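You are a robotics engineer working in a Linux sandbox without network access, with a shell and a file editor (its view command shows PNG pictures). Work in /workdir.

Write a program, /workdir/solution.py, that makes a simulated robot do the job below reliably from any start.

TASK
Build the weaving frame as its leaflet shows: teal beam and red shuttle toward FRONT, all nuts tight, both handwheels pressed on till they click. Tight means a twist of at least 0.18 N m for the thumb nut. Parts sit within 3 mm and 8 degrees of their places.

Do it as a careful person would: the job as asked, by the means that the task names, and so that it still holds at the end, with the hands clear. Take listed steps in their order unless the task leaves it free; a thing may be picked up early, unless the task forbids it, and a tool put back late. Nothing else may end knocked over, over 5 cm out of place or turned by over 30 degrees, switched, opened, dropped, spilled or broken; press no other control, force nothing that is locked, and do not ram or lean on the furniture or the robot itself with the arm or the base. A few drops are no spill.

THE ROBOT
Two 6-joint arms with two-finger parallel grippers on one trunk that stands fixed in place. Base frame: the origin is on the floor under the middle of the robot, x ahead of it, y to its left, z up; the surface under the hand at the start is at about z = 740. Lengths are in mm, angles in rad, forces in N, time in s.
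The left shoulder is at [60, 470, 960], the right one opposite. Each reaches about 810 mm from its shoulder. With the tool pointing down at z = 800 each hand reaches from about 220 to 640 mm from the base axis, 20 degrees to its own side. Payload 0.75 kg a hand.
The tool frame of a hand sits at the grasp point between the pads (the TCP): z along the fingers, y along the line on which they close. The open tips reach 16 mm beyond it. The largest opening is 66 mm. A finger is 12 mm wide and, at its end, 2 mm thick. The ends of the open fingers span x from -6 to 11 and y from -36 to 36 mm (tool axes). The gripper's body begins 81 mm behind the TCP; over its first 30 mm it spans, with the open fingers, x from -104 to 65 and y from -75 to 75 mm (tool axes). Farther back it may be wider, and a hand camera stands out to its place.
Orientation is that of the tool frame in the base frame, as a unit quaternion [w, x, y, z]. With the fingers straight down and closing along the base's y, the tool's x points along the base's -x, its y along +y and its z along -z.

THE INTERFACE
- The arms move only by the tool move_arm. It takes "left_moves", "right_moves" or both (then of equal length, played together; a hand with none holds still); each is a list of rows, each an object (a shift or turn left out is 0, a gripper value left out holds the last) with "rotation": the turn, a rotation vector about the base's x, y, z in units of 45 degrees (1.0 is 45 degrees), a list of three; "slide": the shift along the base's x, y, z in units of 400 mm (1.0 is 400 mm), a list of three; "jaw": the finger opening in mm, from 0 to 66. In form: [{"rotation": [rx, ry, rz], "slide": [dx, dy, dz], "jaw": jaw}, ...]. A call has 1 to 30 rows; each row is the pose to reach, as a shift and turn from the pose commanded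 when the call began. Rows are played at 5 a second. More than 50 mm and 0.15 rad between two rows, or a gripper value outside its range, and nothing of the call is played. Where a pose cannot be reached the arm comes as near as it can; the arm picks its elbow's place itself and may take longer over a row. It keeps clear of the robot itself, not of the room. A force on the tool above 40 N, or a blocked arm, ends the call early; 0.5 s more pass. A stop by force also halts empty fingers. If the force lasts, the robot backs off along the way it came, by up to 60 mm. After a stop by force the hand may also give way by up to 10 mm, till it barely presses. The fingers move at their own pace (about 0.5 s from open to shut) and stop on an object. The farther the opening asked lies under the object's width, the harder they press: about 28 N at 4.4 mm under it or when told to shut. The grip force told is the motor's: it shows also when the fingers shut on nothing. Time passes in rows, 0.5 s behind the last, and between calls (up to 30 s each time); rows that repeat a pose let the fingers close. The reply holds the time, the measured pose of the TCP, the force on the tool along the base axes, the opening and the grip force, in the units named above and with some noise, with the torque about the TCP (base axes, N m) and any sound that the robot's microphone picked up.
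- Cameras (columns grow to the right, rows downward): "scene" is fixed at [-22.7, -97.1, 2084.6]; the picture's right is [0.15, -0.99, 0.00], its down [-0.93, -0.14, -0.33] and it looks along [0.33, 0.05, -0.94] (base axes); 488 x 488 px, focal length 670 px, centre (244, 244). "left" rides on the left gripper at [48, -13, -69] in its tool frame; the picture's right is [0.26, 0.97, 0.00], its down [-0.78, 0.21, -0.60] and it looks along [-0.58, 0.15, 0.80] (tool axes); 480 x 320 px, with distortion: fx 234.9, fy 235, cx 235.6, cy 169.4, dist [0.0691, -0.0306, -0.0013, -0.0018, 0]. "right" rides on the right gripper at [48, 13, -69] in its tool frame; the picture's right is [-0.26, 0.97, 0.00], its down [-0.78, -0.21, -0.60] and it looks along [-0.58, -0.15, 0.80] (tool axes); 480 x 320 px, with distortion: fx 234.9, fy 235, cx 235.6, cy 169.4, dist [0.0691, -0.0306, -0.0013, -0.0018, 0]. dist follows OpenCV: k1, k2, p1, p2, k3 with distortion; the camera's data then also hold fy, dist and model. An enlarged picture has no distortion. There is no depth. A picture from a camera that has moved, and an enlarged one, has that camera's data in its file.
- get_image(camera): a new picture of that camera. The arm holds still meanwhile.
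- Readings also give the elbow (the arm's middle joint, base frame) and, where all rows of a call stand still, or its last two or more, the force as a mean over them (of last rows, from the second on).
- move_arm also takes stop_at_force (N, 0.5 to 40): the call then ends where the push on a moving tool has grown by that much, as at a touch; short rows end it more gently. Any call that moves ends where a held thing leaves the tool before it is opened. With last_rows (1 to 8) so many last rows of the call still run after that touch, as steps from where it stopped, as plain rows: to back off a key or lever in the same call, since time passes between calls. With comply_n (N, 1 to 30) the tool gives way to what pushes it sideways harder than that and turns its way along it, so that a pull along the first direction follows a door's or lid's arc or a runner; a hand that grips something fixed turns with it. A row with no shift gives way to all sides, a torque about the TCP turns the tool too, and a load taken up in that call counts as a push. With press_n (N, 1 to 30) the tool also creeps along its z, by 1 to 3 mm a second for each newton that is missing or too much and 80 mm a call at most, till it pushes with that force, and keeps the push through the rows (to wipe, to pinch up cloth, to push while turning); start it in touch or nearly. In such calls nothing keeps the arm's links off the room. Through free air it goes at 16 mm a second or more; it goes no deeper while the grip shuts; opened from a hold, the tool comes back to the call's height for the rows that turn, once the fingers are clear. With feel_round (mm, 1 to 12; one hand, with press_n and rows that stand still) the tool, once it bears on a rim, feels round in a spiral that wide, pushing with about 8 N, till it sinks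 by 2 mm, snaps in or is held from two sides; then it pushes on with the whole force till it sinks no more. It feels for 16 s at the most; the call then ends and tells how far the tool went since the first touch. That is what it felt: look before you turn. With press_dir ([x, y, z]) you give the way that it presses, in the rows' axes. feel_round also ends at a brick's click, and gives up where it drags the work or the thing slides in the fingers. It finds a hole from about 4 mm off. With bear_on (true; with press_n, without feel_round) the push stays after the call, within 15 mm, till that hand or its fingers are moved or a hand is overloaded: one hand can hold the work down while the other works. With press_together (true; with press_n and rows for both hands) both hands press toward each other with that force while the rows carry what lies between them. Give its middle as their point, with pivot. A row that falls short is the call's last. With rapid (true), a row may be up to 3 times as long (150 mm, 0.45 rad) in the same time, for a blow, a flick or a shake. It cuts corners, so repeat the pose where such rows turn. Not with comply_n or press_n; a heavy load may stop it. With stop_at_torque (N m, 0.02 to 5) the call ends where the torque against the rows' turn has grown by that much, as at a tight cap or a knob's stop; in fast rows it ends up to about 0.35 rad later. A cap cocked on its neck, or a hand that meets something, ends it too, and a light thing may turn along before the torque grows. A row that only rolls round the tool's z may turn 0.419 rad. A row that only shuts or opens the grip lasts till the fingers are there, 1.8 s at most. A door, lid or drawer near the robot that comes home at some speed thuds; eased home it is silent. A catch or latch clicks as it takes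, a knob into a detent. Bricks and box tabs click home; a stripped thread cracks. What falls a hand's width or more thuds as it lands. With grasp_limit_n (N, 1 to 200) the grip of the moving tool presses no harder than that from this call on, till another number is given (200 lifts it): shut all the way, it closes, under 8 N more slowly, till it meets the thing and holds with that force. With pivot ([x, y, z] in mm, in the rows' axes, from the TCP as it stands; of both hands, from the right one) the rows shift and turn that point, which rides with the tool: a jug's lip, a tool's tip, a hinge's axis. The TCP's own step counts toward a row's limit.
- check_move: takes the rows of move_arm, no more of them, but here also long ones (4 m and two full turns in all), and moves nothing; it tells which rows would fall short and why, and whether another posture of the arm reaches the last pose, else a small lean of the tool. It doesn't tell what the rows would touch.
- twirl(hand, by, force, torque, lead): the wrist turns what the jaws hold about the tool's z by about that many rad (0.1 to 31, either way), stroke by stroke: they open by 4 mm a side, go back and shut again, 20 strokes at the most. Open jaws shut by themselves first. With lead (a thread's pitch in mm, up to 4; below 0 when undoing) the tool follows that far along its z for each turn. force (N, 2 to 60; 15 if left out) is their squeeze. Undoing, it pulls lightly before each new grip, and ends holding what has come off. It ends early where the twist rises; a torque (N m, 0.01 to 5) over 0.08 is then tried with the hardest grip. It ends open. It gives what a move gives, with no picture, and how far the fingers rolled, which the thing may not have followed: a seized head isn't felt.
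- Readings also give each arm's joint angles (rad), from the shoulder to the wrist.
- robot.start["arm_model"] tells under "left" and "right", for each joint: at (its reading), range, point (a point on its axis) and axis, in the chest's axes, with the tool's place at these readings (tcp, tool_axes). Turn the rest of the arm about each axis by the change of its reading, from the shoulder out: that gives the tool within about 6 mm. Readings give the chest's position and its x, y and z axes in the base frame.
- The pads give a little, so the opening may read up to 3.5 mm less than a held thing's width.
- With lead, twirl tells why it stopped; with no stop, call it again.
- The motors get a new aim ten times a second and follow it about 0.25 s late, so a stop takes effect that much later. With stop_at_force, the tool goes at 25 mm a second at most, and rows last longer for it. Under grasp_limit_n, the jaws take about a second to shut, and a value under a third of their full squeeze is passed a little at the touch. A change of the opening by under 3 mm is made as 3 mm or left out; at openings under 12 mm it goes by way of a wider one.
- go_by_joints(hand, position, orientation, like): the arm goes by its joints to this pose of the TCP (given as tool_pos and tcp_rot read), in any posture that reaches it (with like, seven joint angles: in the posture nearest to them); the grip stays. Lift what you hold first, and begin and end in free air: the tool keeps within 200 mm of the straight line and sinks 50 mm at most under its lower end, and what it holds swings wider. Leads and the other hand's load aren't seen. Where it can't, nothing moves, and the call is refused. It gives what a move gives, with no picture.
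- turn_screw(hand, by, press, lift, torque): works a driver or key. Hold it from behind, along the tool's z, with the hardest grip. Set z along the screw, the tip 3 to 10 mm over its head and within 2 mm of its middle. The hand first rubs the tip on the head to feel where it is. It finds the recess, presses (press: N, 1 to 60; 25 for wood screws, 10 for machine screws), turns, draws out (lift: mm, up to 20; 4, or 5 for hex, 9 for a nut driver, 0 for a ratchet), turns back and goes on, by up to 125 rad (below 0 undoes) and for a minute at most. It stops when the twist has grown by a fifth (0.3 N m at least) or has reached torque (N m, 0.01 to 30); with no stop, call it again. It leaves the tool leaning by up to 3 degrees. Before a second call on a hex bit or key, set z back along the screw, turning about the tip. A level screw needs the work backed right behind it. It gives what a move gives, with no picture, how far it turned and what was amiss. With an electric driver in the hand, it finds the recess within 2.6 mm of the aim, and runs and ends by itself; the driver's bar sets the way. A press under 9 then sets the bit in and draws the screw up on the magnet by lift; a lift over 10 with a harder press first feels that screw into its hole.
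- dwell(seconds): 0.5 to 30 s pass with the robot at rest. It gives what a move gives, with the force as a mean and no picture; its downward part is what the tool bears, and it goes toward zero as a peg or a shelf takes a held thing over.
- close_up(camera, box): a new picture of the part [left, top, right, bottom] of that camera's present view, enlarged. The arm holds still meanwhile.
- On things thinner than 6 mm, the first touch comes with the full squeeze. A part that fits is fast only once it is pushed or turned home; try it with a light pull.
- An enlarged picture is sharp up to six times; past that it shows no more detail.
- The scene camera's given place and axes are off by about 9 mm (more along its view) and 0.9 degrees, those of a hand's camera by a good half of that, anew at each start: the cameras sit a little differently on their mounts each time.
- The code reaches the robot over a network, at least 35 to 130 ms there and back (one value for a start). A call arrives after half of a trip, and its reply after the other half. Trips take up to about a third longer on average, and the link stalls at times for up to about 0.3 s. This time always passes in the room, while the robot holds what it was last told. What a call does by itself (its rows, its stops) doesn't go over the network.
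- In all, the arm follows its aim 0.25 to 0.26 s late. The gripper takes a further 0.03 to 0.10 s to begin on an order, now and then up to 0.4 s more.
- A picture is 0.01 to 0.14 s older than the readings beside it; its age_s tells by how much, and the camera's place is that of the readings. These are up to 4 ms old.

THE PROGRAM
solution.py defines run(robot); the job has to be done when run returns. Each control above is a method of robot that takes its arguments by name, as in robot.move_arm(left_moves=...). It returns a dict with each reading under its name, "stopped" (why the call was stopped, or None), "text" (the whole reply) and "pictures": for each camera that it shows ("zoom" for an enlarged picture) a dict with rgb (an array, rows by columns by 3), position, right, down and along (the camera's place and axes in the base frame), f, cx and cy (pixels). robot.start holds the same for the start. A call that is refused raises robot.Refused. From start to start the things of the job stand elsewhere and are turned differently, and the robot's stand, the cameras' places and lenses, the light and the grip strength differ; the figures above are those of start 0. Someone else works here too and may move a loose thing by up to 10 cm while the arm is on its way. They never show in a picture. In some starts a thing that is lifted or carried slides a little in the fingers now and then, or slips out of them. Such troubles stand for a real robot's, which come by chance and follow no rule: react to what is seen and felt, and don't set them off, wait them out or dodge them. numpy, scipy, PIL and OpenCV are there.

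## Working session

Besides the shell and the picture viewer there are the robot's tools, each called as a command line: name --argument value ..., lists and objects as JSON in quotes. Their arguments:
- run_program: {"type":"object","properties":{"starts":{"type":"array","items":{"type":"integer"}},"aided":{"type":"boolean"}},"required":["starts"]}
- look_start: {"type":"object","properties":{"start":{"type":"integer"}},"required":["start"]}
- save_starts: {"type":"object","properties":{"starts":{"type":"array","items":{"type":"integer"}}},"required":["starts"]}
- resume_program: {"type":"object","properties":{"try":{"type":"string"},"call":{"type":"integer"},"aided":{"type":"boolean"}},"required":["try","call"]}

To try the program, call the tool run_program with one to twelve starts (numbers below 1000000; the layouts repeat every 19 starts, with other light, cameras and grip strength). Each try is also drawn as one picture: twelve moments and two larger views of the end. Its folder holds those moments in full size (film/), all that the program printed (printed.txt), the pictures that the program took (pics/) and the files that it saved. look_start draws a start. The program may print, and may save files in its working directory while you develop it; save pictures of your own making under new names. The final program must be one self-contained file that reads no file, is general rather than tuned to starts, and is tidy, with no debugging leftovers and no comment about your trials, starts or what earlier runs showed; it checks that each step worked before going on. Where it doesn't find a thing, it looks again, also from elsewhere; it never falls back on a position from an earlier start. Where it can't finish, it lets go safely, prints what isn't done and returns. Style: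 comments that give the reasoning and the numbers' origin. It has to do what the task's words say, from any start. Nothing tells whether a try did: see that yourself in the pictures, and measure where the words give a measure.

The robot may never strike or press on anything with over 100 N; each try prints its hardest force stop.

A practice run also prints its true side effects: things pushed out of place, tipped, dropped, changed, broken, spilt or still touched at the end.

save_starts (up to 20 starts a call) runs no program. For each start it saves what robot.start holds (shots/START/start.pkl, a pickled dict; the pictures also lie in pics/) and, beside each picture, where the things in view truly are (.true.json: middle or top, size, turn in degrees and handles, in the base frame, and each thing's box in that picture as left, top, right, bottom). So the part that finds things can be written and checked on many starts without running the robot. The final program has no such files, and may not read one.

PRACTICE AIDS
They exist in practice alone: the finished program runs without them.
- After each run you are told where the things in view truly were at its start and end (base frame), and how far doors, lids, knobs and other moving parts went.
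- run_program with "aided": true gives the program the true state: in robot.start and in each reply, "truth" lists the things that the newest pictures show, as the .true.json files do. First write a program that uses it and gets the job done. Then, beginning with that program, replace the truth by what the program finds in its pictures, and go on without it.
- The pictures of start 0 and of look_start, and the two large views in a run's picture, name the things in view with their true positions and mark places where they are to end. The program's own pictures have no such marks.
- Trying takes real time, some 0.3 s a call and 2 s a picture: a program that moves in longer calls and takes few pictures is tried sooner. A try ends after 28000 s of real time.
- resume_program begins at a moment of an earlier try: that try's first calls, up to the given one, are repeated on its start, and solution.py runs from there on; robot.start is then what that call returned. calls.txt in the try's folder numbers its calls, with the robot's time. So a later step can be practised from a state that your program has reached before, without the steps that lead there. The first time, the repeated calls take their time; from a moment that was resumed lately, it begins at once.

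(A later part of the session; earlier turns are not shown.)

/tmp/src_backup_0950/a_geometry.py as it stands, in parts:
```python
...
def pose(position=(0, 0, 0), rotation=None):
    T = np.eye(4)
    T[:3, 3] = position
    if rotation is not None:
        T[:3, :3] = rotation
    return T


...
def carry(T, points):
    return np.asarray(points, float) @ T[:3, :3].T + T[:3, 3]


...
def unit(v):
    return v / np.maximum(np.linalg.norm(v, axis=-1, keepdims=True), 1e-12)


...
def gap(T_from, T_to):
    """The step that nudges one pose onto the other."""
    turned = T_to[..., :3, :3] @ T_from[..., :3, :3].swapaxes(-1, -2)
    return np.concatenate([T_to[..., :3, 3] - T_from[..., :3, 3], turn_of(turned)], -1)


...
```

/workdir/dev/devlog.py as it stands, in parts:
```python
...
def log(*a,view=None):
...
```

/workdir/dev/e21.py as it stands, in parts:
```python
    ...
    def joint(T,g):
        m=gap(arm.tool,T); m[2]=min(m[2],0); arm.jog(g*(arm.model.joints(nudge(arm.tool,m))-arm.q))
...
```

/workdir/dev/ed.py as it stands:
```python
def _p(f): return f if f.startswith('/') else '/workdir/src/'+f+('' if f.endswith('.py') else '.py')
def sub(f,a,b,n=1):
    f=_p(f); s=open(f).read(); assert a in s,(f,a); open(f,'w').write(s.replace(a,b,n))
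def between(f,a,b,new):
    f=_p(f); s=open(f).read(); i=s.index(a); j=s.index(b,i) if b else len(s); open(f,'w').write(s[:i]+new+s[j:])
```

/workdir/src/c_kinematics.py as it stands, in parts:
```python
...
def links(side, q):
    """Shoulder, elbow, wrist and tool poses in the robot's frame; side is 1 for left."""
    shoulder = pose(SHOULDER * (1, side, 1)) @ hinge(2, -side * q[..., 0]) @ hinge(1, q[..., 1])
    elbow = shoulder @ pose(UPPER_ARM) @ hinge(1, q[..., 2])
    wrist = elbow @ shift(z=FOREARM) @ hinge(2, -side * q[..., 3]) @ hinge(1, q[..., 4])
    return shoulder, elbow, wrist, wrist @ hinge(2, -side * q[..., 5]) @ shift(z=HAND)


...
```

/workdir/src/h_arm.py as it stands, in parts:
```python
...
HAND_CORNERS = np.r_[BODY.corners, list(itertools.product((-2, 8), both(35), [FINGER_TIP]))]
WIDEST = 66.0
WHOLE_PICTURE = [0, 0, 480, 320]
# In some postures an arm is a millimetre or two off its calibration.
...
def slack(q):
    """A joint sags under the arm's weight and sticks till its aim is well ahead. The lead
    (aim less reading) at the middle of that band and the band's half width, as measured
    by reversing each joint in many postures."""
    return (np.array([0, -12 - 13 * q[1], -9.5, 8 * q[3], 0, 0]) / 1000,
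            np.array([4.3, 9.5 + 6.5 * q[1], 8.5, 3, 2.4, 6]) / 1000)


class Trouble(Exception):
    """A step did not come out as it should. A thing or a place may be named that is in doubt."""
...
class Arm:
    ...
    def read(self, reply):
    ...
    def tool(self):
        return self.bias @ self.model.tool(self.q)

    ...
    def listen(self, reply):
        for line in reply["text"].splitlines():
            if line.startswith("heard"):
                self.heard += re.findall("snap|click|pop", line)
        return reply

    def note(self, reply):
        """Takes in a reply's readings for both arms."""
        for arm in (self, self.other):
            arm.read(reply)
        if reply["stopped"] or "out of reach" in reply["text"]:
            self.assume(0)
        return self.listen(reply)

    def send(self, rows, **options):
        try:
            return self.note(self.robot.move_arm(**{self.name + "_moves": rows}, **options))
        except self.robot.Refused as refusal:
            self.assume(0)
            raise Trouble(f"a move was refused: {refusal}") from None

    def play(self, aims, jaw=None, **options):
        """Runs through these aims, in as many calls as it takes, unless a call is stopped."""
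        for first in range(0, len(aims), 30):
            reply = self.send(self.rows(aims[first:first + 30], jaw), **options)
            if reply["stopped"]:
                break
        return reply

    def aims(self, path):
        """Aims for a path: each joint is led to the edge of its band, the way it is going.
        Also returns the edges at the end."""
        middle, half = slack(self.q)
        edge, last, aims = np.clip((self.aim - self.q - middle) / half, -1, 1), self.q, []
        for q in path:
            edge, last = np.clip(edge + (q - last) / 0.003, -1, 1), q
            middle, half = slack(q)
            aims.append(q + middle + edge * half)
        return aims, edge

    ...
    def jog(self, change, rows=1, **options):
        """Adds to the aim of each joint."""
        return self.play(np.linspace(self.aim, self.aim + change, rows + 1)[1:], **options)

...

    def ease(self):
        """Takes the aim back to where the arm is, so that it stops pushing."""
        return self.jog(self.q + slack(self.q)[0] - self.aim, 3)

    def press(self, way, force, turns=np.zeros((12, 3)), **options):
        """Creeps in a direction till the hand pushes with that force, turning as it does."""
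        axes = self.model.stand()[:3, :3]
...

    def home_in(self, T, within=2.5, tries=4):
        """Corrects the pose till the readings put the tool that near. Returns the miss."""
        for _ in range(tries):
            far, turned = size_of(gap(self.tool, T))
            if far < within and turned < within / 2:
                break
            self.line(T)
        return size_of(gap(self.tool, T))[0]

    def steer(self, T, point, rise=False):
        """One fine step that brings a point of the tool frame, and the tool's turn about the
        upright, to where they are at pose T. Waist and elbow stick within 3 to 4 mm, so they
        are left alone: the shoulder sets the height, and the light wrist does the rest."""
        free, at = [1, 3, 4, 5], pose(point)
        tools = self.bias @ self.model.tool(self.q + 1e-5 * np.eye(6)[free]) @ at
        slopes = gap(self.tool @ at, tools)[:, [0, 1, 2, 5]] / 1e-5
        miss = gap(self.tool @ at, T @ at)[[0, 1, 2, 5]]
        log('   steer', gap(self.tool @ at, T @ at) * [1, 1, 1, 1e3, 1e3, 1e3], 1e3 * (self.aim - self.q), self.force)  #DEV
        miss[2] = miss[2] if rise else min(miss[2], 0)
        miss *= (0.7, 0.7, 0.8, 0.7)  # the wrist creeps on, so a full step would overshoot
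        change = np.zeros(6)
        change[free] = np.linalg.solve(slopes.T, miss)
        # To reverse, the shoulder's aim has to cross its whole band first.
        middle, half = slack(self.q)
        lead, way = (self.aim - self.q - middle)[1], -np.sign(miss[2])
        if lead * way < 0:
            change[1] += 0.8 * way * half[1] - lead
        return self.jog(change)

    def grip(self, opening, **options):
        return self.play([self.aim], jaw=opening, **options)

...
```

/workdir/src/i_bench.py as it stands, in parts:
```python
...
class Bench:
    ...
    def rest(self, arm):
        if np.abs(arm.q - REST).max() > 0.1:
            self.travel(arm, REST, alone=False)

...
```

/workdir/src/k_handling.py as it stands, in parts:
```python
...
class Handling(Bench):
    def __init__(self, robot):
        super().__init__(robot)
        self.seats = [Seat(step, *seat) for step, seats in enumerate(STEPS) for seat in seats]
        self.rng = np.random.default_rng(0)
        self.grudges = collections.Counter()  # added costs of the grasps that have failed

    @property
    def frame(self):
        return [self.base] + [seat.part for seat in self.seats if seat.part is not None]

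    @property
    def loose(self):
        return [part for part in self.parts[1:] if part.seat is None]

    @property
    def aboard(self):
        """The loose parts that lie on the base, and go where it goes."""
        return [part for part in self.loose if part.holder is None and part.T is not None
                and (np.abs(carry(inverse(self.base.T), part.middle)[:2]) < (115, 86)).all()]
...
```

```bash
cd /workdir; for s in 38 39 40 41 45 53 56; do echo "== $s"; grep -E "touched|felt|shoved|pushed|holding|MOVE wheel" runs/049_start$s/log.txt | cut -c1-170 | sed -e 's/  */ /g' | head -34; done
```

```text
== 38
[1043 1604s 2757] MOVE wheel right 4.17 to [-66. -89.] lean [ 0. 0.26 -0.97]
[1060 1649s 2807] holding [-0.33 4.79 24.01]
[1066 1656s 2832] touched [ -7.55 -12.5 11.1 ] [-6.09 -9.77 0.18]
[1066 1656s 2832] pushed [] [ -7.55 -12.5 11.1 ] [-6.09 -9.77 0.18]
[1077 1667s 2875] touched [ -4.34 -12.16 6.77] [-5.14 -5.26 -0.32]
[1077 1667s 2875] pushed [] [ -4.34 -12.16 6.77] [-5.14 -5.26 -0.32]
[1085 1676s 2908] touched [ -1.36 -10.64 3.63] [ -6.17 -10.47 -1.72]
[1086 1681s 2930] felt [-1.72 0.29 8.27] [ 0.29 2. -2.4 ]
[1086 1681s 2930] pushed [] [-1.72 0.29 8.27] [ 0.29 2. -2.4 ]
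[1095 1692s 2970] touched [ -7.15 -12.32 -1.33] [-5.3 -9.16 1.58]
[1095 1692s 2970] pushed [] [ -7.15 -12.32 -1.33] [-5.3 -9.16 1.58]
[1102 1699s 3000] touched [ -4.76 -12.21 10.53] [-6.09 -9.17 -0.42]
[1102 1699s 3000] pushed [] [ -4.76 -12.21 10.53] [-6.09 -9.17 -0.42]
[1134 1738s 3122] MOVE wheel right 4.54 to [-66. -89.] lean [ 0. 0.26 -0.97]
[1141 1763s 3165] holding [-2.71 4.8 26.42]
[1144 1767s 3186] touched [-1.26 -1.58 -0.4 ] [ -6.79 -11.68 5.28]
[1145 1770s 3204] shoved 12 [] [-10.14 -0.01 7.65] [-0.18 0.14 -0.18] [ 2.45 3.73 -0.7 -9.28 19.22 25.76]
[1146 1774s 3220] shoved 18 ['snap'] [-14.75 -4.67 0.13] [-0.15 0.38 -0.55] [13.09 10.59 1.16 10.07 1.63 14.57]
[1147 1778s 3235] pushed ['snap'] [-9.46 13.48 -0.04] [-5.41 10.24 -1.53]
[1181 1831s 3305] MOVE wheel right 4.19 to [ 66. -89.] lean [ 0. 0.26 -0.97]
[1197 1874s 3362] holding [-10.78 15.12 27.87]
[1206 1883s 3396] touched [-0.53 -2.68 2.61] [-5.01 -5.56 -4.72]
[1207 1886s 3414] shoved 12 [] [-13.32 -6.56 -0.96] [-0.14 0.34 -0.24] [ 0.38 1.01 0.84 -10.59 9.43 2.52]
[1208 1890s 3432] shoved 18 ['snap'] [-18.61 -7.42 -0.79] [-0.11 0.48 -0.25] [ 8.23 -0.7 -0.79 -2.85 -6.93 1.21]
[1209 1894s 3450] pushed ['snap'] [ 0.58 7.44 -0.6 ] [-6.12 3.43 -4.33]
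[1218 1902s 3473] MOVE wheel left 4.93 to [-66. -89.] lean [ 0. 0.26 -0.97]
[1234 1936s 3523] holding [-3.22 -8.02 23.99]
[1240 1947s 3570] touched [ 2.58 -12.8 0.12] [-7.15 7.42 4.55]
[1241 1956s 3610] felt [ 1.67 -2.6 2.63] [-0.6 0.7 -0.6]
[1242 1959s 3626] shoved 12 [] [-12.85 9.73 3.59] [0.01 0.01 0.21] [ -1.78 -1.87 -0.31 26.55 3.57 -27.75]
[1243 1963s 3646] shoved 18 ['snap'] [-19.24 11.15 5.13] [ 0.03 -0.13 0.29] [ 0.39 -1.83 0.08 3.19 0.84 -22.25]
[1244 1966s 3662] pushed ['snap'] [0.1 0.67 2.58] [-5.61 -0.69 -1.16]
== 39
[1016 1493s 2655] MOVE wheel right 3.41 to [-66. -89.] lean [ 0. 0.26 -0.97]
[1030 1527s 2694] holding [-6.86 11.99 23.22]
[1034 1532s 2713] touched [ -3.12 -11.75 -7.15] [ 9.23 1.19 -1.41]
[1034 1532s 2713] pushed [] [ -3.12 -11.75 -7.15] [ 9.23 1.19 -1.41]
[1044 1541s 2751] touched [ -0.68 -10.96 3.4 ] [10.74 1.85 -3.81]
[1045 1548s 2783] felt [-0.45 -1.95 2.22] [ 2.94 1.53 -1.1 ]
[1046 1552s 2800] shoved 12 [] [ 3.44 -6.68 -1.71] [-0.08 -0.18 -0.21] [-15.03 -5.93 2.12 -5.08 -7.18 -42.42]
[1047 1556s 2817] shoved 18 [] [ 9.56 -10.33 0.39] [-0.03 -0.01 -0.63] [-57.31 -0.39 3.43 4.36 12.15 -40.79]
[1048 1559s 2832] shoved 23 ['snap'] [ 17.56 -10.62 3.48] [ 0.12 -0.16 -0.75] [-79. 5.53 11.54 13.12 -19.01 -44.42]
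[1049 1563s 2846] pushed ['snap'] [-14.29 79.34 4.22] [ 5.84 -6.84 0.49]
[1081 1609s 2905] MOVE wheel right 3.35 to [-66. -89.] lean [ 0. 0.5 -0.87]
[1093 1630s 2943] holding [-7.36 12. 23.42]
[1102 1640s 2975] touched [ -2.59 -12.25 -9.67] [9.16 2.29 0.19]
[1102 1640s 2975] pushed [] [ -2.59 -12.25 -9.67] [9.16 2.29 0.19]
[1109 1647s 2998] touched [ -2.63 -11.48 -8.02] [12.68 3.41 -2.81]
[1109 1647s 2998] pushed [] [ -2.63 -11.48 -8.02] [12.68 3.41 -2.81]
[1119 1657s 3029] touched [ -1.98 -11.54 5.27] [10.66 2.35 -3.01]
[1119 1657s 3029] pushed [] [ -1.98 -11.54 5.27] [10.66 2.35 -3.01]
[1126 1665s 3058] touched [ -1.25 -11.72 3.94] [11.07 2.74 -2.31]
[1127 1673s 3087] felt [-2.03 -5.12 2.79] [ 2.43 1.34 -0.7 ]
[1128 1677s 3102] shoved 12 [] [10.08 -0.73 -5.21] [-0. -0.42 -0.3 ] [ -0.98 -6.62 5.36 7.33 -31.87 -56.18]
[1129 1680s 3119] shoved 18 ['snap'] [15.13 -3.15 -6.01] [ 0.07 -0.35 -0.53] [-13.76 -9.68 4.22 -0.14 -4.28 -33.92]
[1130 1684s 3133] pushed ['snap'] [-11.55 10.6 0.64] [ 8.16 -6.19 1.89]
[1162 1729s 3232] MOVE wheel right 2.77 to [ 66. -89.] lean [ 0. 0.26 -0.97]
[1177 1758s 3270] holding [-7.3 10. 24.12]
[1180 1762s 3287] touched [-2.34 -0.68 2.61] [11.32 5.14 -1.9 ]
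[1181 1766s 3305] shoved 12 [] [ 8.19 -4.89 -1.51] [-0.07 -0.41 -0.13] [ -5.78 -3.52 16.77 9.06 -29.04 -40.46]
[1182 1769s 3324] shoved 18 [] [14.52 -7.74 -0.11] [-0.12 -0.48 -0.12] [ -9.4 -3.82 21.06 11.5 -10.82 -49.42]
[1183 1771s 3334] shoved 23 [] [ 7.06 2.54 -0.1 ] [-0.01 -0.26 0.14] [-89.51 47.99 13.12 -1.11 45.69 97.25]
[1184 1772s 3336] shoved 27 [] [ 8.35 2.31 -2.2 ] [ 0.14 -0.2 0.15] [-89.6 47.91 13.11 -1.35 45.94 97.38]
[1185 1773s 3340] shoved 27 [] [ 6.38 3.45 -1.4 ] [ 0.16 -0.16 0.11] [-89.6 47.89 13.1 -1.11 46.99 96.33]
[1186 1774s 3342] pushed [] [ 8.29 101.94 13.43] [ 8.28 3.31 -1.8 ]
== 40
[985 1439s 2420] MOVE wheel right 2.88 to [-66. -89.] lean [ 0. 0.26 -0.97]
[1000 1466s 2452] holding [-7.07 10.17 25.02]
[1003 1470s 2465] touched [ 0.9 -1.19 -0.26] [ -3.8 -10.17 5.27]
[1004 1474s 2477] shoved 12 ['snap'] [ -2.44 -15.98 1.07] [-0.46 0.04 -0. ] [ 0.83 1.07 0.93 -26.26 20.48 -7.17]
[1005 1477s 2488] pushed ['snap'] [0.65 0.83 0.18] [-0.77 -8.29 -1.21]
[1012 1484s 2508] MOVE wheel right 3.09 to [ 66. -89.] lean [ 0. 0.26 -0.97]
[1027 1511s 2539] holding [-6.37 9.86 25.02]
[1030 1515s 2551] touched [ 0.97 -2.34 0.04] [-6.59 -9.05 4.47]
[1031 1519s 2562] shoved 12 [] [ -2.84 -13.79 7.77] [-0.18 0.18 0.17] [ 1.71 -0.81 -0.6 -21.96 19.85 -14.06]
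[1032 1522s 2574] shoved 18 ['snap'] [ -2.9 -20.19 7.16] [-0.45 0.11 0.27] [ 1.23 1.61 -0.94 -9.88 3.49 -13.63]
[1033 1526s 2584] pushed ['snap'] [0.13 1.15 1.65] [ 1.04 -9.4 -6.71]
== 41
[1073 1580s 2997] MOVE wheel right 3.58 to [ 66. -89.] lean [ 0. 0.5 -0.87]
[1088 1611s 3037] holding [-9.5 12.09 24.89]
[1098 1621s 3079] touched [ 5.57 -14.05 6.9 ] [-7.02 -7.08 -0.64]
[1098 1621s 3079] pushed [] [ 5.57 -14.05 6.9 ] [-7.02 -7.08 -0.64]
[1109 1631s 3132] touched [ -0.12 -13.01 -1.3 ] [-6.45 -7.3 4.66]
[1110 1637s 3160] felt [ 0.18 -3.63 -0.22] [0.51 1.29 1.9 ]
[1111 1640s 3180] shoved 12 [] [ -5.47 -13.92 6.95] [-0.03 0.12 0.31] [ 0.64 -2.35 0.01 -17.07 18.61 -7.25]
[1112 1644s 3200] shoved 18 ['snap'] [ -4.25 -18.84 5.65] [-0.26 0.12 0.39] [ 0.77 -0.67 0.12 -3.6 0.31 -16.53]
[1113 1647s 3221] pushed ['snap'] [-0.42 -0.8 3.52] [-3.41 -7.33 -5.03]
[1120 1655s 3255] MOVE wheel right 4.03 to [-66. -89.] lean [ 0. 0.26 -0.97]
[1129 1671s 3282] MOVE wheel right 3.89 to [-66. -89.] lean [ 0. 0.5 -0.87]
[1144 1695s 3318] holding [-8.8 12.08 24.7 ]
[1149 1701s 3349] touched [ 0.34 -11.89 -0.4 ] [-5.45 -7.32 4.86]
[1150 1706s 3376] felt [ 0.55 -3.29 -0.24] [-1.06 -3.08 0.49]
[1151 1710s 3395] shoved 12 ['snap'] [ -5.69 -15.81 2.84] [-0.46 0.06 0.06] [ 0.63 -0.96 -0.03 -19.78 10.78 9.62]
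[1152 1714s 3410] pushed ['snap'] [ 0.4 -1.5 0.47] [-2.01 -6.47 0.18]
== 45
[992 1426s 2578] MOVE wheel right 14.31 to [ 46.14 -252.17 8.03] lean [ 0. 0.71 -0.71]
[1012 1462s 2618] MOVE wheel right 9.92 to [-65.2 -21.28 23.97] lean [ 0. 0.97 -0.26]
[1032 1491s 2649] MOVE wheel left 7.3 to [-139.23 218.38 8.03] lean [ 0. 0.97 -0.26]
[1053 1529s 2683] MOVE wheel left 4.48 to [ 66. -89.] lean [ 0. 0.71 -0.71]
[1069 1561s 2721] holding [ -6.19 -11.68 24.19]
[1077 1569s 2748] touched [ -0.21 -11.07 0.28] [-2.67 8.77 -1.13]
[1078 1574s 2766] felt [-0.04 -3.05 0.03] [0.49 0.51 0.6 ]
[1079 1578s 2779] shoved 12 ['snap'] [-0.55 13.81 6.57] [-0.28 0.14 -0.31] [ 0.85 0.42 0.12 -10.6 22.26 40.51]
[1080 1582s 2792] pushed ['snap'] [-0.78 -0.05 0.58] [4.03 6.24 3.2 ]
[1086 1587s 2819] MOVE wheel right 14.49 to [ 46.14 -252.17 8.03] lean [ 0. 0.71 -0.71]
[1106 1628s 2871] MOVE wheel right 9.85 to [-65.8 -21.4 24.43] lean [ 0. 0.97 -0.26]
[1126 1655s 2898] MOVE wheel left 7.13 to [ 67.18 128.08 8.03] lean [ 0. 0.97 -0.26]
[1152 1690s 2935] MOVE wheel left 4.43 to [-66. -89.] lean [ 0. 0.71 -0.71]
[1168 1728s 2975] holding [-8.25 -9.86 25.8 ]
[1172 1732s 2990] touched [-0.43 -1.13 -0.81] [-6.41 9.75 4.35]
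[1173 1736s 3003] shoved 12 [] [-0.41 12.4 -0.33] [ 0.27 -0.09 -0.13] [ 1.21 -0.27 -1.8 12.97 -4.8 19.03]
[1174 1740s 3017] shoved 18 ['snap'] [ 2.43 18.82 0.07] [ 0.3 -0.04 -0.15] [ 0.58 -1.34 -2.05 0.74 -0.01 33.89]
[1175 1743s 3027] pushed ['snap'] [-0.15 0.9 -1.98] [ 9.27 5.07 -2.87]
== 53
[1183 1657s 3041] MOVE wheel right 3.97 to [-66. -89.] lean [ 0. 0.5 -0.87]
[1199 1687s 3076] holding [-4.2 4.61 26.18]
[1202 1692s 3092] touched [ 1.68 -0.06 -1.07] [ 0.93 -3.48 6.71]
[1203 1696s 3111] shoved 12 ['snap'] [-2.33 -9.51 4.82] [-0.32 0.15 0.2 ] [ 2.42 4.54 -2.39 -17.44 5.38 11.11]
[1204 1699s 3131] pushed ['snap'] [ 0.48 4.75 -2.29] [-10.47 -18.97 1.15]
[1210 1705s 3153] MOVE wheel right 3.74 to [ 66. -89.] lean [ 0. 0.5 -0.87]
[1225 1732s 3193] holding [-9.3 6.11 26.36]
[1233 1741s 3225] touched [ 1.37 -11.7 -9.06] [-1.77 -4.21 2.21]
[1233 1741s 3225] pushed [] [ 1.37 -11.7 -9.06] [-1.77 -4.21 2.21]
[1243 1751s 3258] touched [ 1.08 -11.77 -14.03] [-1.26 -5.9 4.31]
[1243 1751s 3258] pushed [] [ 1.08 -11.77 -14.03] [-1.26 -5.9 4.31]
[1252 1761s 3292] touched [ 3.02 -11.14 -13.44] [ 0.31 -1.89 2.1 ]
[1252 1761s 3292] pushed [] [ 3.02 -11.14 -13.44] [ 0.31 -1.89 2.1 ]
[1258 1768s 3322] touched [ 2.47 -1.69 34.45] [-11.39 -15.58 4.32]
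[1258 1768s 3322] pushed [] [ 2.47 -1.69 34.45] [-11.39 -15.58 4.32]
[1265 1777s 3362] touched [ 3.06 -11.03 8.02] [-6.04 -8.54 6.11]
[1265 1777s 3362] pushed [] [ 3.06 -11.03 8.02] [-6.04 -8.54 6.11]
[1288 1806s 3432] MOVE wheel right 4.6 to [ 66. -89.] lean [ 0. 0.5 -0.87]
[1296 1834s 3472] holding [-9.6 6.71 26.16]
[1302 1841s 3495] touched [ 1.92 -11.12 8.47] [-12.16 -19.49 5.92]
[1302 1841s 3495] pushed [] [ 1.92 -11.12 8.47] [-12.16 -19.49 5.92]
[1308 1848s 3518] touched [ 2.48 -11.14 6.8 ] [ -8.22 -10.96 0.11]
[1308 1848s 3518] pushed [] [ 2.48 -11.14 6.8 ] [ -8.22 -10.96 0.11]
[1314 1855s 3542] touched [ 1.71 -10.9 9.26] [-11.76 -18.39 3.21]
[1314 1855s 3542] pushed [] [ 1.71 -10.9 9.26] [-11.76 -18.39 3.21]
[1321 1862s 3571] touched [ 1.26 -10.97 7.48] [-7.24 -7.35 1.1 ]
[1321 1862s 3571] pushed [] [ 1.26 -10.97 7.48] [-7.24 -7.35 1.1 ]
[1332 1874s 3621] touched [ 1.17 -11.18 7.26] [-11.66 -19.29 4.8 ]
[1332 1874s 3621] pushed [] [ 1.17 -11.18 7.26] [-11.66 -19.29 4.8 ]
[1346 1901s 3675] MOVE wheel right 4.61 to [ 66. -89.] lean [ 0. 0.5 -0.87]
[1354 1930s 3720] holding [-10. 6.61 26.56]
[1358 1935s 3738] touched [ 1.07 -5.14 -1.1 ] [-1.75 -6.61 1.2 ]
[1359 1936s 3743] shoved 12 ['snap'] [-1.21 0.29 4.4 ] [-0.12 0.05 -0.24] [ 2.5 0.32 -1.18 -2.45 -5.01 -0.48]
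[1360 1939s 3753] holding [-16.19 10.4 24.84]
== 56
[1024 1448s 2443] MOVE wheel right 4.91 to [ 66. -89.] lean [ 0. 0.26 -0.97]
[1039 1479s 2475] holding [-4.59 6.23 20.89]
[1043 1483s 2494] touched [ 0.05 -0.59 -0.17] [-4.89 -6.4 4.12]
[1044 1487s 2509] shoved 12 ['snap'] [ -8.42 -13.29 -0.47] [-0.36 0.29 0.08] [ 2.02 1.04 0.42 -14.4 16.32 5.08]
[1045 1490s 2522] pushed ['snap'] [0.61 1.41 1.38] [-4.22 -6.29 -2.09]
[1078 1541s 2589] MOVE wheel right 4.12 to [ 66. -89.] lean [ 0. 0.5 -0.87]
[1090 1565s 2628] holding [-4.99 10.73 23.99]
[1104 1579s 2687] touched [ -6.73 -10.83 1.84] [-0.24 -7.29 -5.21]
[1104 1579s 2687] pushed [] [ -6.73 -10.83 1.84] [-0.24 -7.29 -5.21]
[1117 1592s 2748] touched [ 1.82 -17. -0.77] [-12.24 -4.07 -5.54]
[1118 1596s 2767] felt [ 2.55 -12.08 0.87] [-0.91 -0.6 -0.9 ]
[1118 1596s 2767] pushed [] [ 2.55 -12.08 0.87] [-0.91 -0.6 -0.9 ]
[1129 1607s 2809] touched [ 0.75 -18.21 0.07] [ 1.3 -7.5 2.28]
[1130 1613s 2832] felt [ 2.54 -8.75 -0.05] [-0.7 -2.5 1.3]
[1130 1613s 2832] pushed [] [ 2.54 -8.75 -0.05] [-0.7 -2.5 1.3]
[1139 1622s 2867] touched [ 1.9 -8.45 1.43] [-3.71 -6.39 0.01]
[1139 1622s 2867] pushed [] [ 1.9 -8.45 1.43] [-3.71 -6.39 0.01]
[1148 1631s 2898] touched [ 0.6 -18.86 -0.26] [-2.83 -7.69 -4.19]
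[1149 1640s 2932] felt [ 4.6 -7.17 -0.56] [-1. -2.4 0.7]
[1150 1644s 2949] shoved 12 [] [ -9.42 -15.29 0.93] [-0.19 0.13 0.11] [ 1.54 -7.73 1.52 -15.58 22.63 9.17]
[1151 1647s 2967] shoved 18 ['snap'] [-10.73 -19.48 0.13] [-0.39 0.36 0.17] [ 4.1 -5.75 2.44 4.49 -0.58 -4.82]
[1152 1651s 2981] pushed ['snap'] [ 6.44 -2.91 5.47] [-4.54 -6.09 -5.68]
[1182 1695s 3038] MOVE wheel right 4.77 to [ 66. -89.] lean [ 0. 0.5 -0.87]
[1193 1717s 3082] holding [-6.28 11.53 24.39]
[1204 1729s 3140] touched [ -1.46 -19.64 5.93] [ 0.07 -5.39 -4.41]
[1204 1729s 3140] pushed [] [ -1.46 -19.64 5.93] [ 0.07 -5.39 -4.41]
[1214 1739s 3181] touched [ 1.63 -19.74 4.84] [-3.24 -7.19 -5.99]
[1214 1739s 3181] pushed [] [ 1.63 -19.74 4.84] [-3.24 -7.19 -5.99]
[1224 1749s 3220] touched [ -0.21 -18.62 4.46] [ 0.27 -6.29 -4.51]
[1225 1765s 3289] felt [ -2.02 -17.41 5.71] [-11.8 -9.79 3.05]
[1225 1765s 3289] pushed [] [ -2.02 -17.41 5.71] [-11.8 -9.79 3.05]
[1233 1774s 3331] touched [ -0.64 -18.82 0.58] [-3.13 -6.99 -2.69]
[1234 1782s 3370] felt [-2.44 -8.03 0.19] [-0.79 -2.1 1.7 ]
[1234 1782s 3370] pushed [] [-2.44 -8.03 0.19] [-0.79 -2.1 1.7 ]
```

```bash
cd /workdir; cat dev/t61.py; sed -e 's/  */ /g' runs/051_start39/log.txt | cut -c1-190 | head -32
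```

```text
from core import *
D=pickle.load(open('/workdir/runs/051_start39/k.pkl','rb'))
R=[]
for side,tag,aim,q,f,t in D:
    J=gap(links(side,q)[3],links(side,q+1e-5*np.eye(6))[3])/1e-5*np.r_[[1e-3]*3,1,1,1]
    tau=-J@np.r_[f,t]; R.append((aim-q-slack(q)[0],tau)); 
for k in range(0,len(R),10):
    S=R[k:k+10]
    L=np.array([r[0] for r in S]);T=np.array([r[1] for r in S])
    print([tuple(np.round(np.polyfit(L[:,j],T[:,j],1),1).tolist())+(round(1e3*np.ptp(L[:,j])),) for j in range(6)])
[44 0s 0] tool 0.08 [ 0.26 0. -0.97]
[46 63s 3] follow right 14 [ 0.14 -0.53 -0.86 -1.84 8.71 -1.15] [1.72 0.76 0.6 ]
[48 72s 8] follow left 39 [-0.82 0.29 1.72 0.47 0.3 -5.42] [-3.11 5.06 1.31]
[49 74s 10] follow left 8 [-0.7 -0.2 -0.65 2.81 -1.1 0.8 ] [-1.1 0.21 4.4 ]
[50 76s 16] (0, 0, -10, 0, 0, 0) [-0.28 -0.17 2.25 5.21 3.07 -3.71] [-0.5 0.5 7.1] [-0.04 -0.04 -0. ] [-81.26 121.81 16.26]
[51 78s 22] (0, 0, -24, 0, 0, 0) [ 0.46 30.53 20.04 11.38 6.33 -0.85] [-0.88 1.88 21.2 ] [-0.01 -0.09 -0.01] [-81.19 121.72 15.97]
[52 79s 29] (10, 0, -24, 0, 0, 0) [-51.26 25.56 11.37 -9.53 -0.67 -1.85] [-8.14 -1.38 20.39] [0.03 0.18 0.05] [-80.43 122.17 15.77]
[53 81s 36] (-10, 0, -24, 0, 0, 0) [51.71 33.66 29.81 43.11 14.68 -2.12] [10.59 -0.03 23.81] [ 0.11 -0.18 -0.04] [-80.57 121.49 15.89]
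[54 83s 42] (0, 10, -24, 0, 0, 0) [-39.77 36.79 31.66 2.79 25.73 -1.51] [ 1.16 -11.86 22.28] [-0.04 -0.01 0.04] [-80.56 122. 15.79]
[55 85s 49] (0, -10, -24, 0, 0, 0) [ 40.12 20.17 14.51 27.43 -17.71 -2.03] [-0.6 11.28 21.52] [ 0.11 -0.09 -0.09] [-80.67 121.41 15.81]
[56 86s 55] (0, 0, -24, 0, 0, 0.4) [-3.14 28.47 23.32 14.17 5.44 0.72] [ 1.83 -2.87 21.7 ] [ 0.11 0.04 -0.02] [-80.59 121.71 15.69]
[57 88s 61] (0, 0, -24, 0, 0, -0.4) [ 5.57 29. 21.73 8.62 5.64 2.97] [ 1.56 -1.07 23.7 ] [ 0.12 0.02 -0.03] [-80.68 121.62 15.68]
[58 90s 67] (0, 0, -12, 0, 0, 0) [0.02 2.13 7.37 8.22 2.85 1.38] [ 1.1 0.36 12.5 ] [ 0.09 -0.01 -0.06] [-80.66 121.69 15.88]
[59 92s 73] (0, 0, -3, 0, 0, 0) [ 0.58 -17.77 -2.66 1.97 -2.68 4.1 ] [-0.77 1.71 1.8 ] [-0.08 -0.03 -0.02] [-80.58 122.19 16.22]
[61 94s 76] follow left 5 [ 0.86 0.19 1.19 2.34 -3.34 1.61] [-0.29 0.61 -2. ]
[61 94s 76] tool inf [ 0. 0. -1.]
```

```bash
cd /workdir; for s in 53 45 38 41 40; do echo "== $s"; awk '/MOVE (shed|shuttle)/{f=1} f' runs/049_start$s/log.txt | grep -E "MOVE|peck|lowered|TROUBLE|SEATED\? sh" | sed -e 's/  */ /g' -e 's/\[\([0-9]*\) [0-9]*s [0-9]*\]/\1/' | cut -c1-130 | head -$([ $s = 53 ] && echo 46 || echo 17); done
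```

```text
== 53
1479 MOVE shuttle right 4.93 to [-30. 0.] lean [ 0. 0.26 -0.97]
1494 peck 0 height 33.77 False [ 1.77 1.26 -33.77 11.49 8.44 5.46]
1503 lowered 15.02 of 15.5 owed 2.78 [ 0.72 -0.74 -15.02 0.63 -6. -1.21] [-0.89 -1.51 1.2 ]
1505 peck 1 height 14.88 False [ 1.06 0.05 -14.88 -9.88 -11.94 -1.72]
1511 lowered 5.05 of 7.0 owed 0 [ 0.08 0.77 -5.05 0.49 -15.43 -1.76] [-3.27 -4.52 0.7 ]
1513 peck 2 height 5.07 False [ 0.41 1.34 -5.07 -3.49 -11.83 -1.31]
1516 SEATED? shuttle True 1.47 [ -0.04 -0.51 0.66 -23.31 -28.01 3.97]
1516 MOVE shed stick right 4.94 to [30. 0.] lean [ 0. 0.26 -0.97]
1530 peck 0 height 36.73 True [ 0.91 1.16 -36.73 0.03 38.38 -17.06]
1539 lowered 15.66 of 15.5 owed 4.9 [ -1.45 -0.73 -15.66 3.71 5.68 -3.44] [0.8 0.51 0.7 ]
1541 peck 1 height 16.29 False [ -1.37 -0.57 -16.29 -26.03 4.93 -6.02]
1553 lowered 11.89 of 7.0 owed 11.72 [ -0.24 -0.27 -11.89 -25.24 -20.09 -1.34] [-0. -0.3 6.6]
1555 peck 2 height 14.41 True [ -1.05 -0.6 -14.41 -62.21 14.21 5.15]
1565 lowered 35.39 of 15.5 owed 11.94 [ -0.71 -0.33 -35.39 3.97 5.65 -0.86] [-1.19 -1.21 0.5 ]
1567 peck 3 height 35.25 False [ -0.64 -1.41 -35.25 -0.96 7.65 -0.29]
1588 lowered 15.48 of 15.5 owed 4.89 [ -1.25 -1.78 -15.48 18.21 0.13 -1.69] [5.35 5.94 8.5 ]
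1590 peck 4 height 13.05 True [ -0.22 -0.39 -13.05 56.12 -38.17 -6.86]
1607 lowered 16.57 of 15.5 owed 6.58 [ -1.75 -1.88 -16.57 1.84 -0.05 0.73] [1.88 1.82 8.7 ]
1609 peck 5 height 16.15 False [ -1.26 -0.99 -16.15 14.87 -12.22 11.91]
1609 lowered 16.15 of 7.0 owed 0.0 [ -1.41 -0.35 -16.15 14.9 -12.19 15.65] [1.88 1.82 8.7 ]
1611 peck 6 height 16.38 True [ -1.38 -1.25 -16.38 15.31 -13.85 12.16]
1625 lowered 17.49 of 15.5 owed 11.01 [ -1.38 -1.47 -17.49 -6.53 2.53 1.52] [-1.49 -2.31 5. ]
1627 peck 7 height 16.17 False [ -0.72 -0.54 -16.17 15.31 -14.44 -0.74]
1637 lowered 15.75 of 7.0 owed 11.78 [ -0.59 -0.39 -15.75 13.83 -19.88 1.09] [-2.19 -2.11 7.2 ]
1639 peck 8 height 15.69 False [ -0.64 -0.44 -15.69 23.85 -19.63 1.93]
1652 lowered 14.47 of 7.0 owed 11.66 [ 0.27 0.79 -14.47 34.19 -26.36 -2.73] [-0.49 -1.8 6.5 ]
1654 peck 9 height 0.5 True [ 2.45 7.39 -0.5 267.06 -110.95 23.89]
1671 lowered 15.98 of 15.5 owed 10.32 [ -1.11 -0.38 -15.98 -10.79 -14.32 2.56] [ 1.5 -0.19 5.6 ]
1673 peck 10 height 24.12 True [ 0.2 -1.46 -24.12 -147.92 66.98 -10.09]
1684 lowered 15.09 of 15.5 owed 1.15 [ 0.88 1.03 -15.09 11.39 -13.99 -1.79] [-0.99 -1.31 1.3 ]
1686 peck 11 height 17.94 True [ 3.34 1.94 -17.94 -14.58 -69.52 -12.28]
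1704 lowered 16.96 of 15.5 owed 11.3 [ -0.66 -0.79 -16.96 5.92 1.3 -1. ] [2.78 2.72 5. ]
1706 peck 12 height 15.56 True [ -1.1 0.45 -15.56 24.42 -11.84 10.97]
1723 lowered 12.01 of 15.5 owed 5.72 [ 0.34 2.9 -12.01 9.47 -4.29 1.93] [-2.17 -4.02 1.2 ]
1725 peck 13 height 9.9 True [ -0.96 4.93 -9.9 40.91 -18.33 20.79]
1725 TROUBLE the shed stick does not go in
1732 MOVE shed stick right 12.21 to [ -28. -245. 16.6] lean [ 0. 0.5 -0.87]
1736 lowered 8.59 of 0.5 owed 0.0 [ 1.01 -0.36 -8.59 -10.49 -9.14 3.42] [-2.48 -3.22 10.5 ]
1739 MOVE shed stick right 4.94 to [30. 0.] lean [ 0. -0.26 -0.97]
1748 TROUBLE the fingers shut to 0.0 mm on the shed stick
1760 MOVE shed stick right 5.39 to [30. 0.] lean [ 0. 0.26 -0.97]
1774 peck 0 height 32.17 True [ -2.79 6.89 -32.17 136.31 26.13 -0.65]
1791 lowered 15.67 of 15.5 owed 5.64 [ 0.16 -0.46 -15.67 -2.53 0.71 -0.04] [-3.88 -2.73 1.2 ]
1793 peck 1 height 15.73 True [ -1.19 -3.44 -15.73 -76.89 38.84 2.27]
1800 lowered 13.73 of 15.5 owed 0 [ 0.39 0.44 -13.73 -0.61 -5.64 0.09] [2.18 2.62 1.2 ]
1802 peck 2 height 11.27 True [ 1.54 1.9 -11.27 17.48 -61.4 3.91]
== 45
1214 MOVE shuttle right 3.47 to [-30. 0.] lean [ 0. -0.26 -0.97]
1229 peck 0 height 31.98 True [ 6.35 1.96 -31.98 21.47 -48.73 -4.19]
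1242 lowered 15.5 of 15.5 owed 5.55 [ 0.2 -0.45 -15.5 1.99 -8.83 -0.85] [-1.3 -0.28 0.3 ]
1244 peck 1 height 15.26 False [ 1.17 -0.32 -15.26 -12.44 -5.11 -0.55]
1251 lowered 6.63 of 7.0 owed 2.33 [ 0.03 0.13 -6.63 1.07 2.15 -0.56] [-1.21 -0.78 1.2 ]
1253 peck 2 height 7.08 False [ 1.2 0.89 -7.08 4.3 0.35 -3.52]
1256 SEATED? shuttle True 1.28 [-0.42 -0.13 0.39 10.76 24.91 6.58]
1256 MOVE shed stick right 3.47 to [30. 0.] lean [ 0. 0. -1.]
1271 peck 0 height 37.7 True [ 3.61 2.89 -37.7 8.44 -27.08 12.03]
1278 lowered 15.47 of 15.5 owed 0 [ 0.59 -0.28 -15.47 7.47 -6.43 -2.57] [-1.04 -2.79 1. ]
1280 peck 1 height 15.27 False [ 1.34 0.17 -15.27 2.61 -21.58 -1.54]
1287 lowered 5.79 of 7.0 owed 2.01 [ 0.24 0.12 -5.79 16.08 -19.55 3.37] [-3.25 -3.55 1.8 ]
1289 peck 2 height 6.04 False [ 0.17 0.67 -6.04 17.68 -6.23 -1.41]
1292 SEATED? shed stick True 0.76 [ 0.31 0.06 -0.02 -3.01 -6.79 5.17]
1299 SEATED? shuttle True 3.68 [ 0.63 -1.59 1.22 -4.09 -4.66 23.93]
1299 SEATED? shed stick False 0.0 [0. 0. 0. 0. 0. 0.]
1302 SEATED? shed stick True 2.06 [-1.46 1.06 0.35 9.46 26.2 0.19]
== 38
1343 MOVE shed stick right 3.51 to [30. 0.] lean [ 0. 0. -1.]
1358 peck 0 height 36.63 True [ 3.5 4.52 -36.63 63.16 -11.61 7.8 ]
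1369 lowered 15.95 of 15.5 owed 3.33 [ -0.42 -0.47 -15.95 1.38 -1.18 -7.16] [ 0.1 -0.4 0.1]
1371 peck 1 height 15.71 False [ 0.16 0.67 -15.71 0.29 -0.73 -10.14]
1377 lowered 7.34 of 7.0 owed 0.59 [ 0.08 0.57 -7.34 7.46 -8.77 -1.08] [-3.93 -6.05 -0.32]
1379 peck 2 height 7.32 False [-0.15 1.62 -7.32 -2.98 -6. -6.71]
1382 SEATED? shed stick True 0.8 [-0.27 0.48 -0.28 12.18 -1.07 -1.15]
1382 MOVE shuttle right 4.72 to [-30. 0.] lean [ 0. 0.26 -0.97]
1397 peck 0 height 34.82 True [ 3.6 1.42 -34.82 7.77 -14.39 -2.61]
1404 lowered 15.07 of 15.5 owed 0 [ 0.01 -0.15 -15.07 -1.14 1.71 -2.61] [0.77 2.51 0.7 ]
1406 peck 1 height 14.48 False [ 0.98 -0.06 -14.48 3.47 -9.13 -6.74]
1411 lowered 6.3 of 7.0 owed 1.38 [-0.93 0.72 -6.3 11.83 -6.31 2.66] [-0.99 -1.21 0.3 ]
1413 peck 2 height 5.92 False [ -0.23 0.49 -5.92 1.95 -16.58 -0.35]
1416 SEATED? shuttle True 2.23 [ 0.79 -1.2 0.36 -40.13 4.29 -7.03]
1424 SEATED? shuttle True 0.45 [-0.08 -0.1 0.13 11.74 0.14 -0.54]
1424 SEATED? shed stick True 5.68 [ -1.86 3.47 2.26 122.33 -3.15 -1.2 ]
1427 SEATED? shed stick False 0.0 [0. 0. 0. 0. 0. 0.]
== 41
1268 MOVE shuttle right 2.92 to [-30. 0.] lean [ 0. 0. -1.]
1283 peck 0 height 35.38 True [ -0.5 0.55 -35.38 35.55 -7.27 -5.2 ]
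1297 lowered 12.94 of 15.5 owed 5.19 [ 1.13 0.87 -12.94 4.18 -14.91 5.47] [-2.16 -2.96 0.68]
1299 peck 1 height 12.83 False [ 0.82 0.11 -12.83 6.13 -9.67 5.62]
1304 lowered 7.32 of 7.0 owed 1.93 [ 0.57 -0.02 -7.32 5.83 -8.34 -2.03] [-1.74 -1.97 0.49]
1306 peck 2 height 7.27 False [ 0.23 -0.34 -7.27 2.08 -13.13 -0.66]
1309 SEATED? shuttle True 1.23 [ 0.56 0.21 0.68 -5.18 -26.68 -3.36]
1309 MOVE shed stick right 2.93 to [30. 0.] lean [ 0. 0. -1.]
1326 peck 0 height 37.03 True [ 4.49 -2.06 -37.03 0.5 -6.77 1.27]
1337 lowered 15.73 of 15.5 owed 4.07 [ -0.52 0.29 -15.73 -2.36 -10.34 3.16] [-0.2 0.3 1.4]
1339 peck 1 height 15.49 False [ -1.96 0.02 -15.49 -3.51 -12.18 2.73]
1345 lowered 6.37 of 7.0 owed 0.01 [ 0.77 -0.89 -6.37 -10.41 -27.05 -4.09] [-0.85 -2.19 1.59]
1347 peck 2 height 5.42 False [ -0.33 -0.59 -5.42 -34.59 -16.18 10.85]
1350 SEATED? shed stick True 0.79 [ 0.05 -0.56 0.28 1.8 2.25 -2.08]
1358 SEATED? shuttle True 0.98 [ 0.37 -0.48 0.43 -3.48 -26.61 -0.82]
1358 SEATED? shed stick True 1.14 [ 0.44 -0.89 -0.44 -0.32 -2.44 -1.06]
== 40
1117 MOVE shuttle right 3.41 to [-30. 0.] lean [ 0. -0.26 -0.97]
1120 TROUBLE something unknown lies on the mat
1130 MOVE shuttle right 3.42 to [-30. 0.] lean [ 0. 0.26 -0.97]
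1144 peck 0 height 37.28 False [ 1.93 -1. -37.28 -11.1 -4.2 8.24]
1152 lowered 14.98 of 15.5 owed 0.62 [ 0.18 -0.52 -14.98 4.82 -2.98 -2.18] [-0.42 -2. 0.4 ]
1154 peck 1 height 14.63 False [ -0.11 -1.54 -14.63 12.82 9.64 -5.52]
1160 lowered 7.22 of 7.0 owed 2.01 [-0.12 -1.25 -7.22 20.35 5.37 4.26] [-1.52 -2.19 0.99]
1162 peck 2 height 6.96 False [-0.45 -1.26 -6.96 14.24 6.09 2.55]
1165 SEATED? shuttle True 2.11 [ 1.34 0.68 0.42 4.87 -39.85 -2.55]
1165 MOVE shed stick right 4.0 to [30. 0.] lean [ 0. -0.26 -0.97]
1180 peck 0 height 34.71 False [ -0.13 2.22 -34.71 6.04 -14.19 7.06]
1189 lowered 15.77 of 15.5 owed 3.35 [ -0.66 -1.32 -15.77 -3.71 -2.96 0.65] [-0.71 -0.6 1.7 ]
1191 peck 1 height 15.35 True [ -1.21 -2.83 -15.35 -37.77 -3.83 -1.05]
1201 lowered 15.45 of 15.5 owed 1.55 [ 0.13 -0.25 -15.45 2.96 -0.92 -0.35] [-2.82 -2.47 0.19]
1203 peck 2 height 16.47 False [ -0.77 0.93 -16.47 32.84 -7.65 1.05]
1209 lowered 7.49 of 7.0 owed 0.22 [ 0.54 -0.35 -7.49 33.6 -10.95 -1.37] [-2.03 -3.18 0.79]
1211 peck 3 height 7.49 False [ -0.09 -0.59 -7.49 34.83 -10.71 1.59]
```

```bash
cd /workdir/dev; cat > /tmp/x.py <<'E'
from ed import *
sub('h_arm','''WIDEST = 66.0
''','''# N m for each rad that a joint's aim leads, from the forces read with the hand held fast.
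STIFFNESS = np.array([83.0, 240.0, 245.0, 50.0, 100.0, 30.0])
WIDEST = 66.0
''')
sub('h_arm','''    @property
    def told(self):  #DEV
        return links(self.side, self.q)[3]  #DEV

''','''    def sense(self):
        """After a stop, the robot has moved its aim. The force and the torque that it reads
        come from the motors, and so tell how far each aim leads."""
        self.aim = self.q + slack(self.q)[0] - self.leads(np.zeros(3), self.force, self.torque)

    def slopes(self, point):
        """How a point of the tool frame shifts, and the tool turns, with each joint."""
        tools = self.bias @ self.model.tool(np.r_[[self.q], self.q + 1e-5 * np.eye(6)]) @ pose(point)
        return gap(tools[0], tools[1:]).T / 1e-5

    def leads(self, point, force, torque=np.zeros(3)):
        """The joints are springs: how far their aims have to lead, so that a point of the tool
        frame pushes with that force, and in no other direction."""
        slopes = self.slopes(point)
        return (force @ slopes[:3] / 1000 + torque @ slopes[3:]) / STIFFNESS

''')
between('h_arm','    def note(self, reply):','    def aims(self, path):','''    def note(self, reply):
        """Takes in a reply's readings for both arms."""
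        for arm in (self, self.other):
            arm.read(reply)
        return self.listen(reply)

    def play(self, aims, jaw=None, others=(), **options):
        """Runs through these aims, in as many calls as it takes, unless a call is stopped.
        The other arm's aims, if there are any, are played together with them."""
        arms = {self: aims, self.other: others} if len(others) else {self: aims}
        for first in range(0, len(aims), 30):
            before = {arm: arm.aim for arm in arms}
            rows = {arm.name + "_moves": arm.rows(some[first:first + 30], jaw) for arm, some in arms.items()}
            try:
                reply = self.note(self.robot.move_arm(**rows, **options))
            except self.robot.Refused as refusal:
                for arm in arms:
                    arm.aim = before[arm]
                raise Trouble(f"a move was refused: {refusal}") from None
            if reply["stopped"] or "out of reach" in reply["text"]:
                for arm in arms:
                    arm.sense()
            if reply["stopped"]:
                break
        return reply

''')
sub('h_arm','''    def aims(self, path):
        """Aims for a path: each joint is led to the edge of its band, the way it is going.
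        Also returns the edges at the end."""
        middle, half = slack(self.q)
        edge, last, aims = np.clip((self.aim - self.q - middle) / half, -1, 1), self.q, []
''','''    def aims(self, path, edge=None):
        """Aims for a path: each joint is led to the edge of its band, the way it is going.
        Also returns the edges at the end."""
        middle, half = slack(self.q)
        edge = (self.aim - self.q - middle) / half if edge is None else edge
        edge, last, aims = np.clip(edge, -1, 1), self.q, []
''')
between('h_arm','    def ease(self):','    def home_in(','''    def ease(self):
        """Takes the aim back to where the arm is, so that it stops pushing."""
        change = self.q + slack(self.q)[0] - self.aim
        return self.jog(change, 3 + int(np.abs(change).max() / 0.04))

''')
between('h_arm','    def steer(self','    def grip(self','''    def fine(self, point, steps):
        """Joint changes that shift a point of the tool frame, and turn the tool about the
        upright, by steps of (x, y, z, turn). Waist and elbow stick within 3 to 4 mm, so they
        are left alone: the shoulder sets the height, and the light wrist does the rest."""
        free = np.eye(6)[[1, 3, 4, 5]]
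        return steps @ np.linalg.inv(self.slopes(point)[[0, 1, 2, 5]] @ free.T).T @ free

    def steer(self, T, point, rise=False):
        """One fine step that brings a point of the tool frame, and the tool's turn about the
        upright, to where they are at pose T."""
        miss = gap(self.tool @ pose(point), T @ pose(point))[[0, 1, 2, 5]]
        log('   steer', gap(self.tool @ pose(point), T @ pose(point)) * [1, 1, 1, 1e3, 1e3, 1e3], 1e3 * (self.aim - self.q), self.force)  #DEV
        miss[2] = miss[2] if rise else min(miss[2], 0)
        change = self.fine(point, miss * (0.7, 0.7, 0.8, 0.7))  # the wrist creeps on a little
        # To reverse, the shoulder's aim has to cross its whole band first.
        middle, half = slack(self.q)
        lead, way = (self.aim - self.q - middle)[1], -np.sign(miss[2])
        if lead * way < 0:
            change[1] += 0.8 * way * half[1] - lead
        return self.jog(change)

    def feel_in(self, point, way, wag=0.0):
        """The load stands on the rim of its hole or slot. Pushes it lightly that way and rubs a
        point of the tool frame round in a spiral, its turns 0.7 mm apart, till it sinks. With
        wag, it also turns to and fro by so many rad for each mm. Returns whether it sank."""
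        start, spot = self.q, carry(self.tool, point)
        across = unit(np.cross(way, (1, 1, 1)))
        across = np.array([across, np.cross(way, across)])
        edge = self.fine(point, np.r_[way, 0]) / 1e-4 * (0, 1, 0, 0, 0, 0)
        for turns in np.linspace(0, 6, 73)[1:].reshape(3, -1):
            angles, radii = 2 * np.pi * turns[:, None], 0.7 * turns[:, None]
            steps = np.c_[radii * np.c_[np.cos(angles), np.sin(angles)] @ across,
                          wag * radii * np.sin(0.63 * angles)]
            # The soft arm would only bend, were it not led on against the friction.
            onward = np.c_[-np.sin(angles), np.cos(angles)] @ across * np.minimum(radii, 1)
            aims, edge = self.aims(start + self.fine(point, steps), edge)
            self.play(aims + self.leads(point, RUB * (way + 0.25 * onward)))
            sunk = (carry(self.tool, point) - spot) @ way > 2.5
            log('  rubbed', radii[-1], carry(self.tool, point) - spot, steps[-1], self.force)  #DEV
            if sunk:
                break
        self.ease()
        return sunk

''')
sub('h_arm','''WIDEST = 66.0
''','''RUB = 4.0  # N; the frame slides at 9
WIDEST = 66.0
''')
E
PYTHONPATH=. python /tmp/x.py; cd ..; grep -n "\.send(\|\.press(\|relax()\|\.note(\|\.told" src/*.py
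```

```text
src/h_arm.py:159:                reply = self.note(self.robot.move_arm(**rows, **options))
src/i_bench.py:147:        self.arms[0].note(self.robot.move_arm(**rows))
src/l_fastening.py:134:        arm.press(unit(-EZ - 0.15 * self.base.T[:3, 1]), 25, bear_on=True)
src/l_fastening.py:139:        arm.relax()
src/l_fastening.py:154:            stopped = arm.press(way, force, ramp * more + rocking, comply_n=4)["stopped"]
src/l_fastening.py:159:        arm.press(way, 4, -ramp * turned)
src/l_fastening.py:187:            arm.press(self.base.T[:3, 1], 5)
src/l_fastening.py:190:                arm.press(self.base.T[:3, 1], 12, feel_round=3)
src/n_job.py:129:        arm.relax()
```

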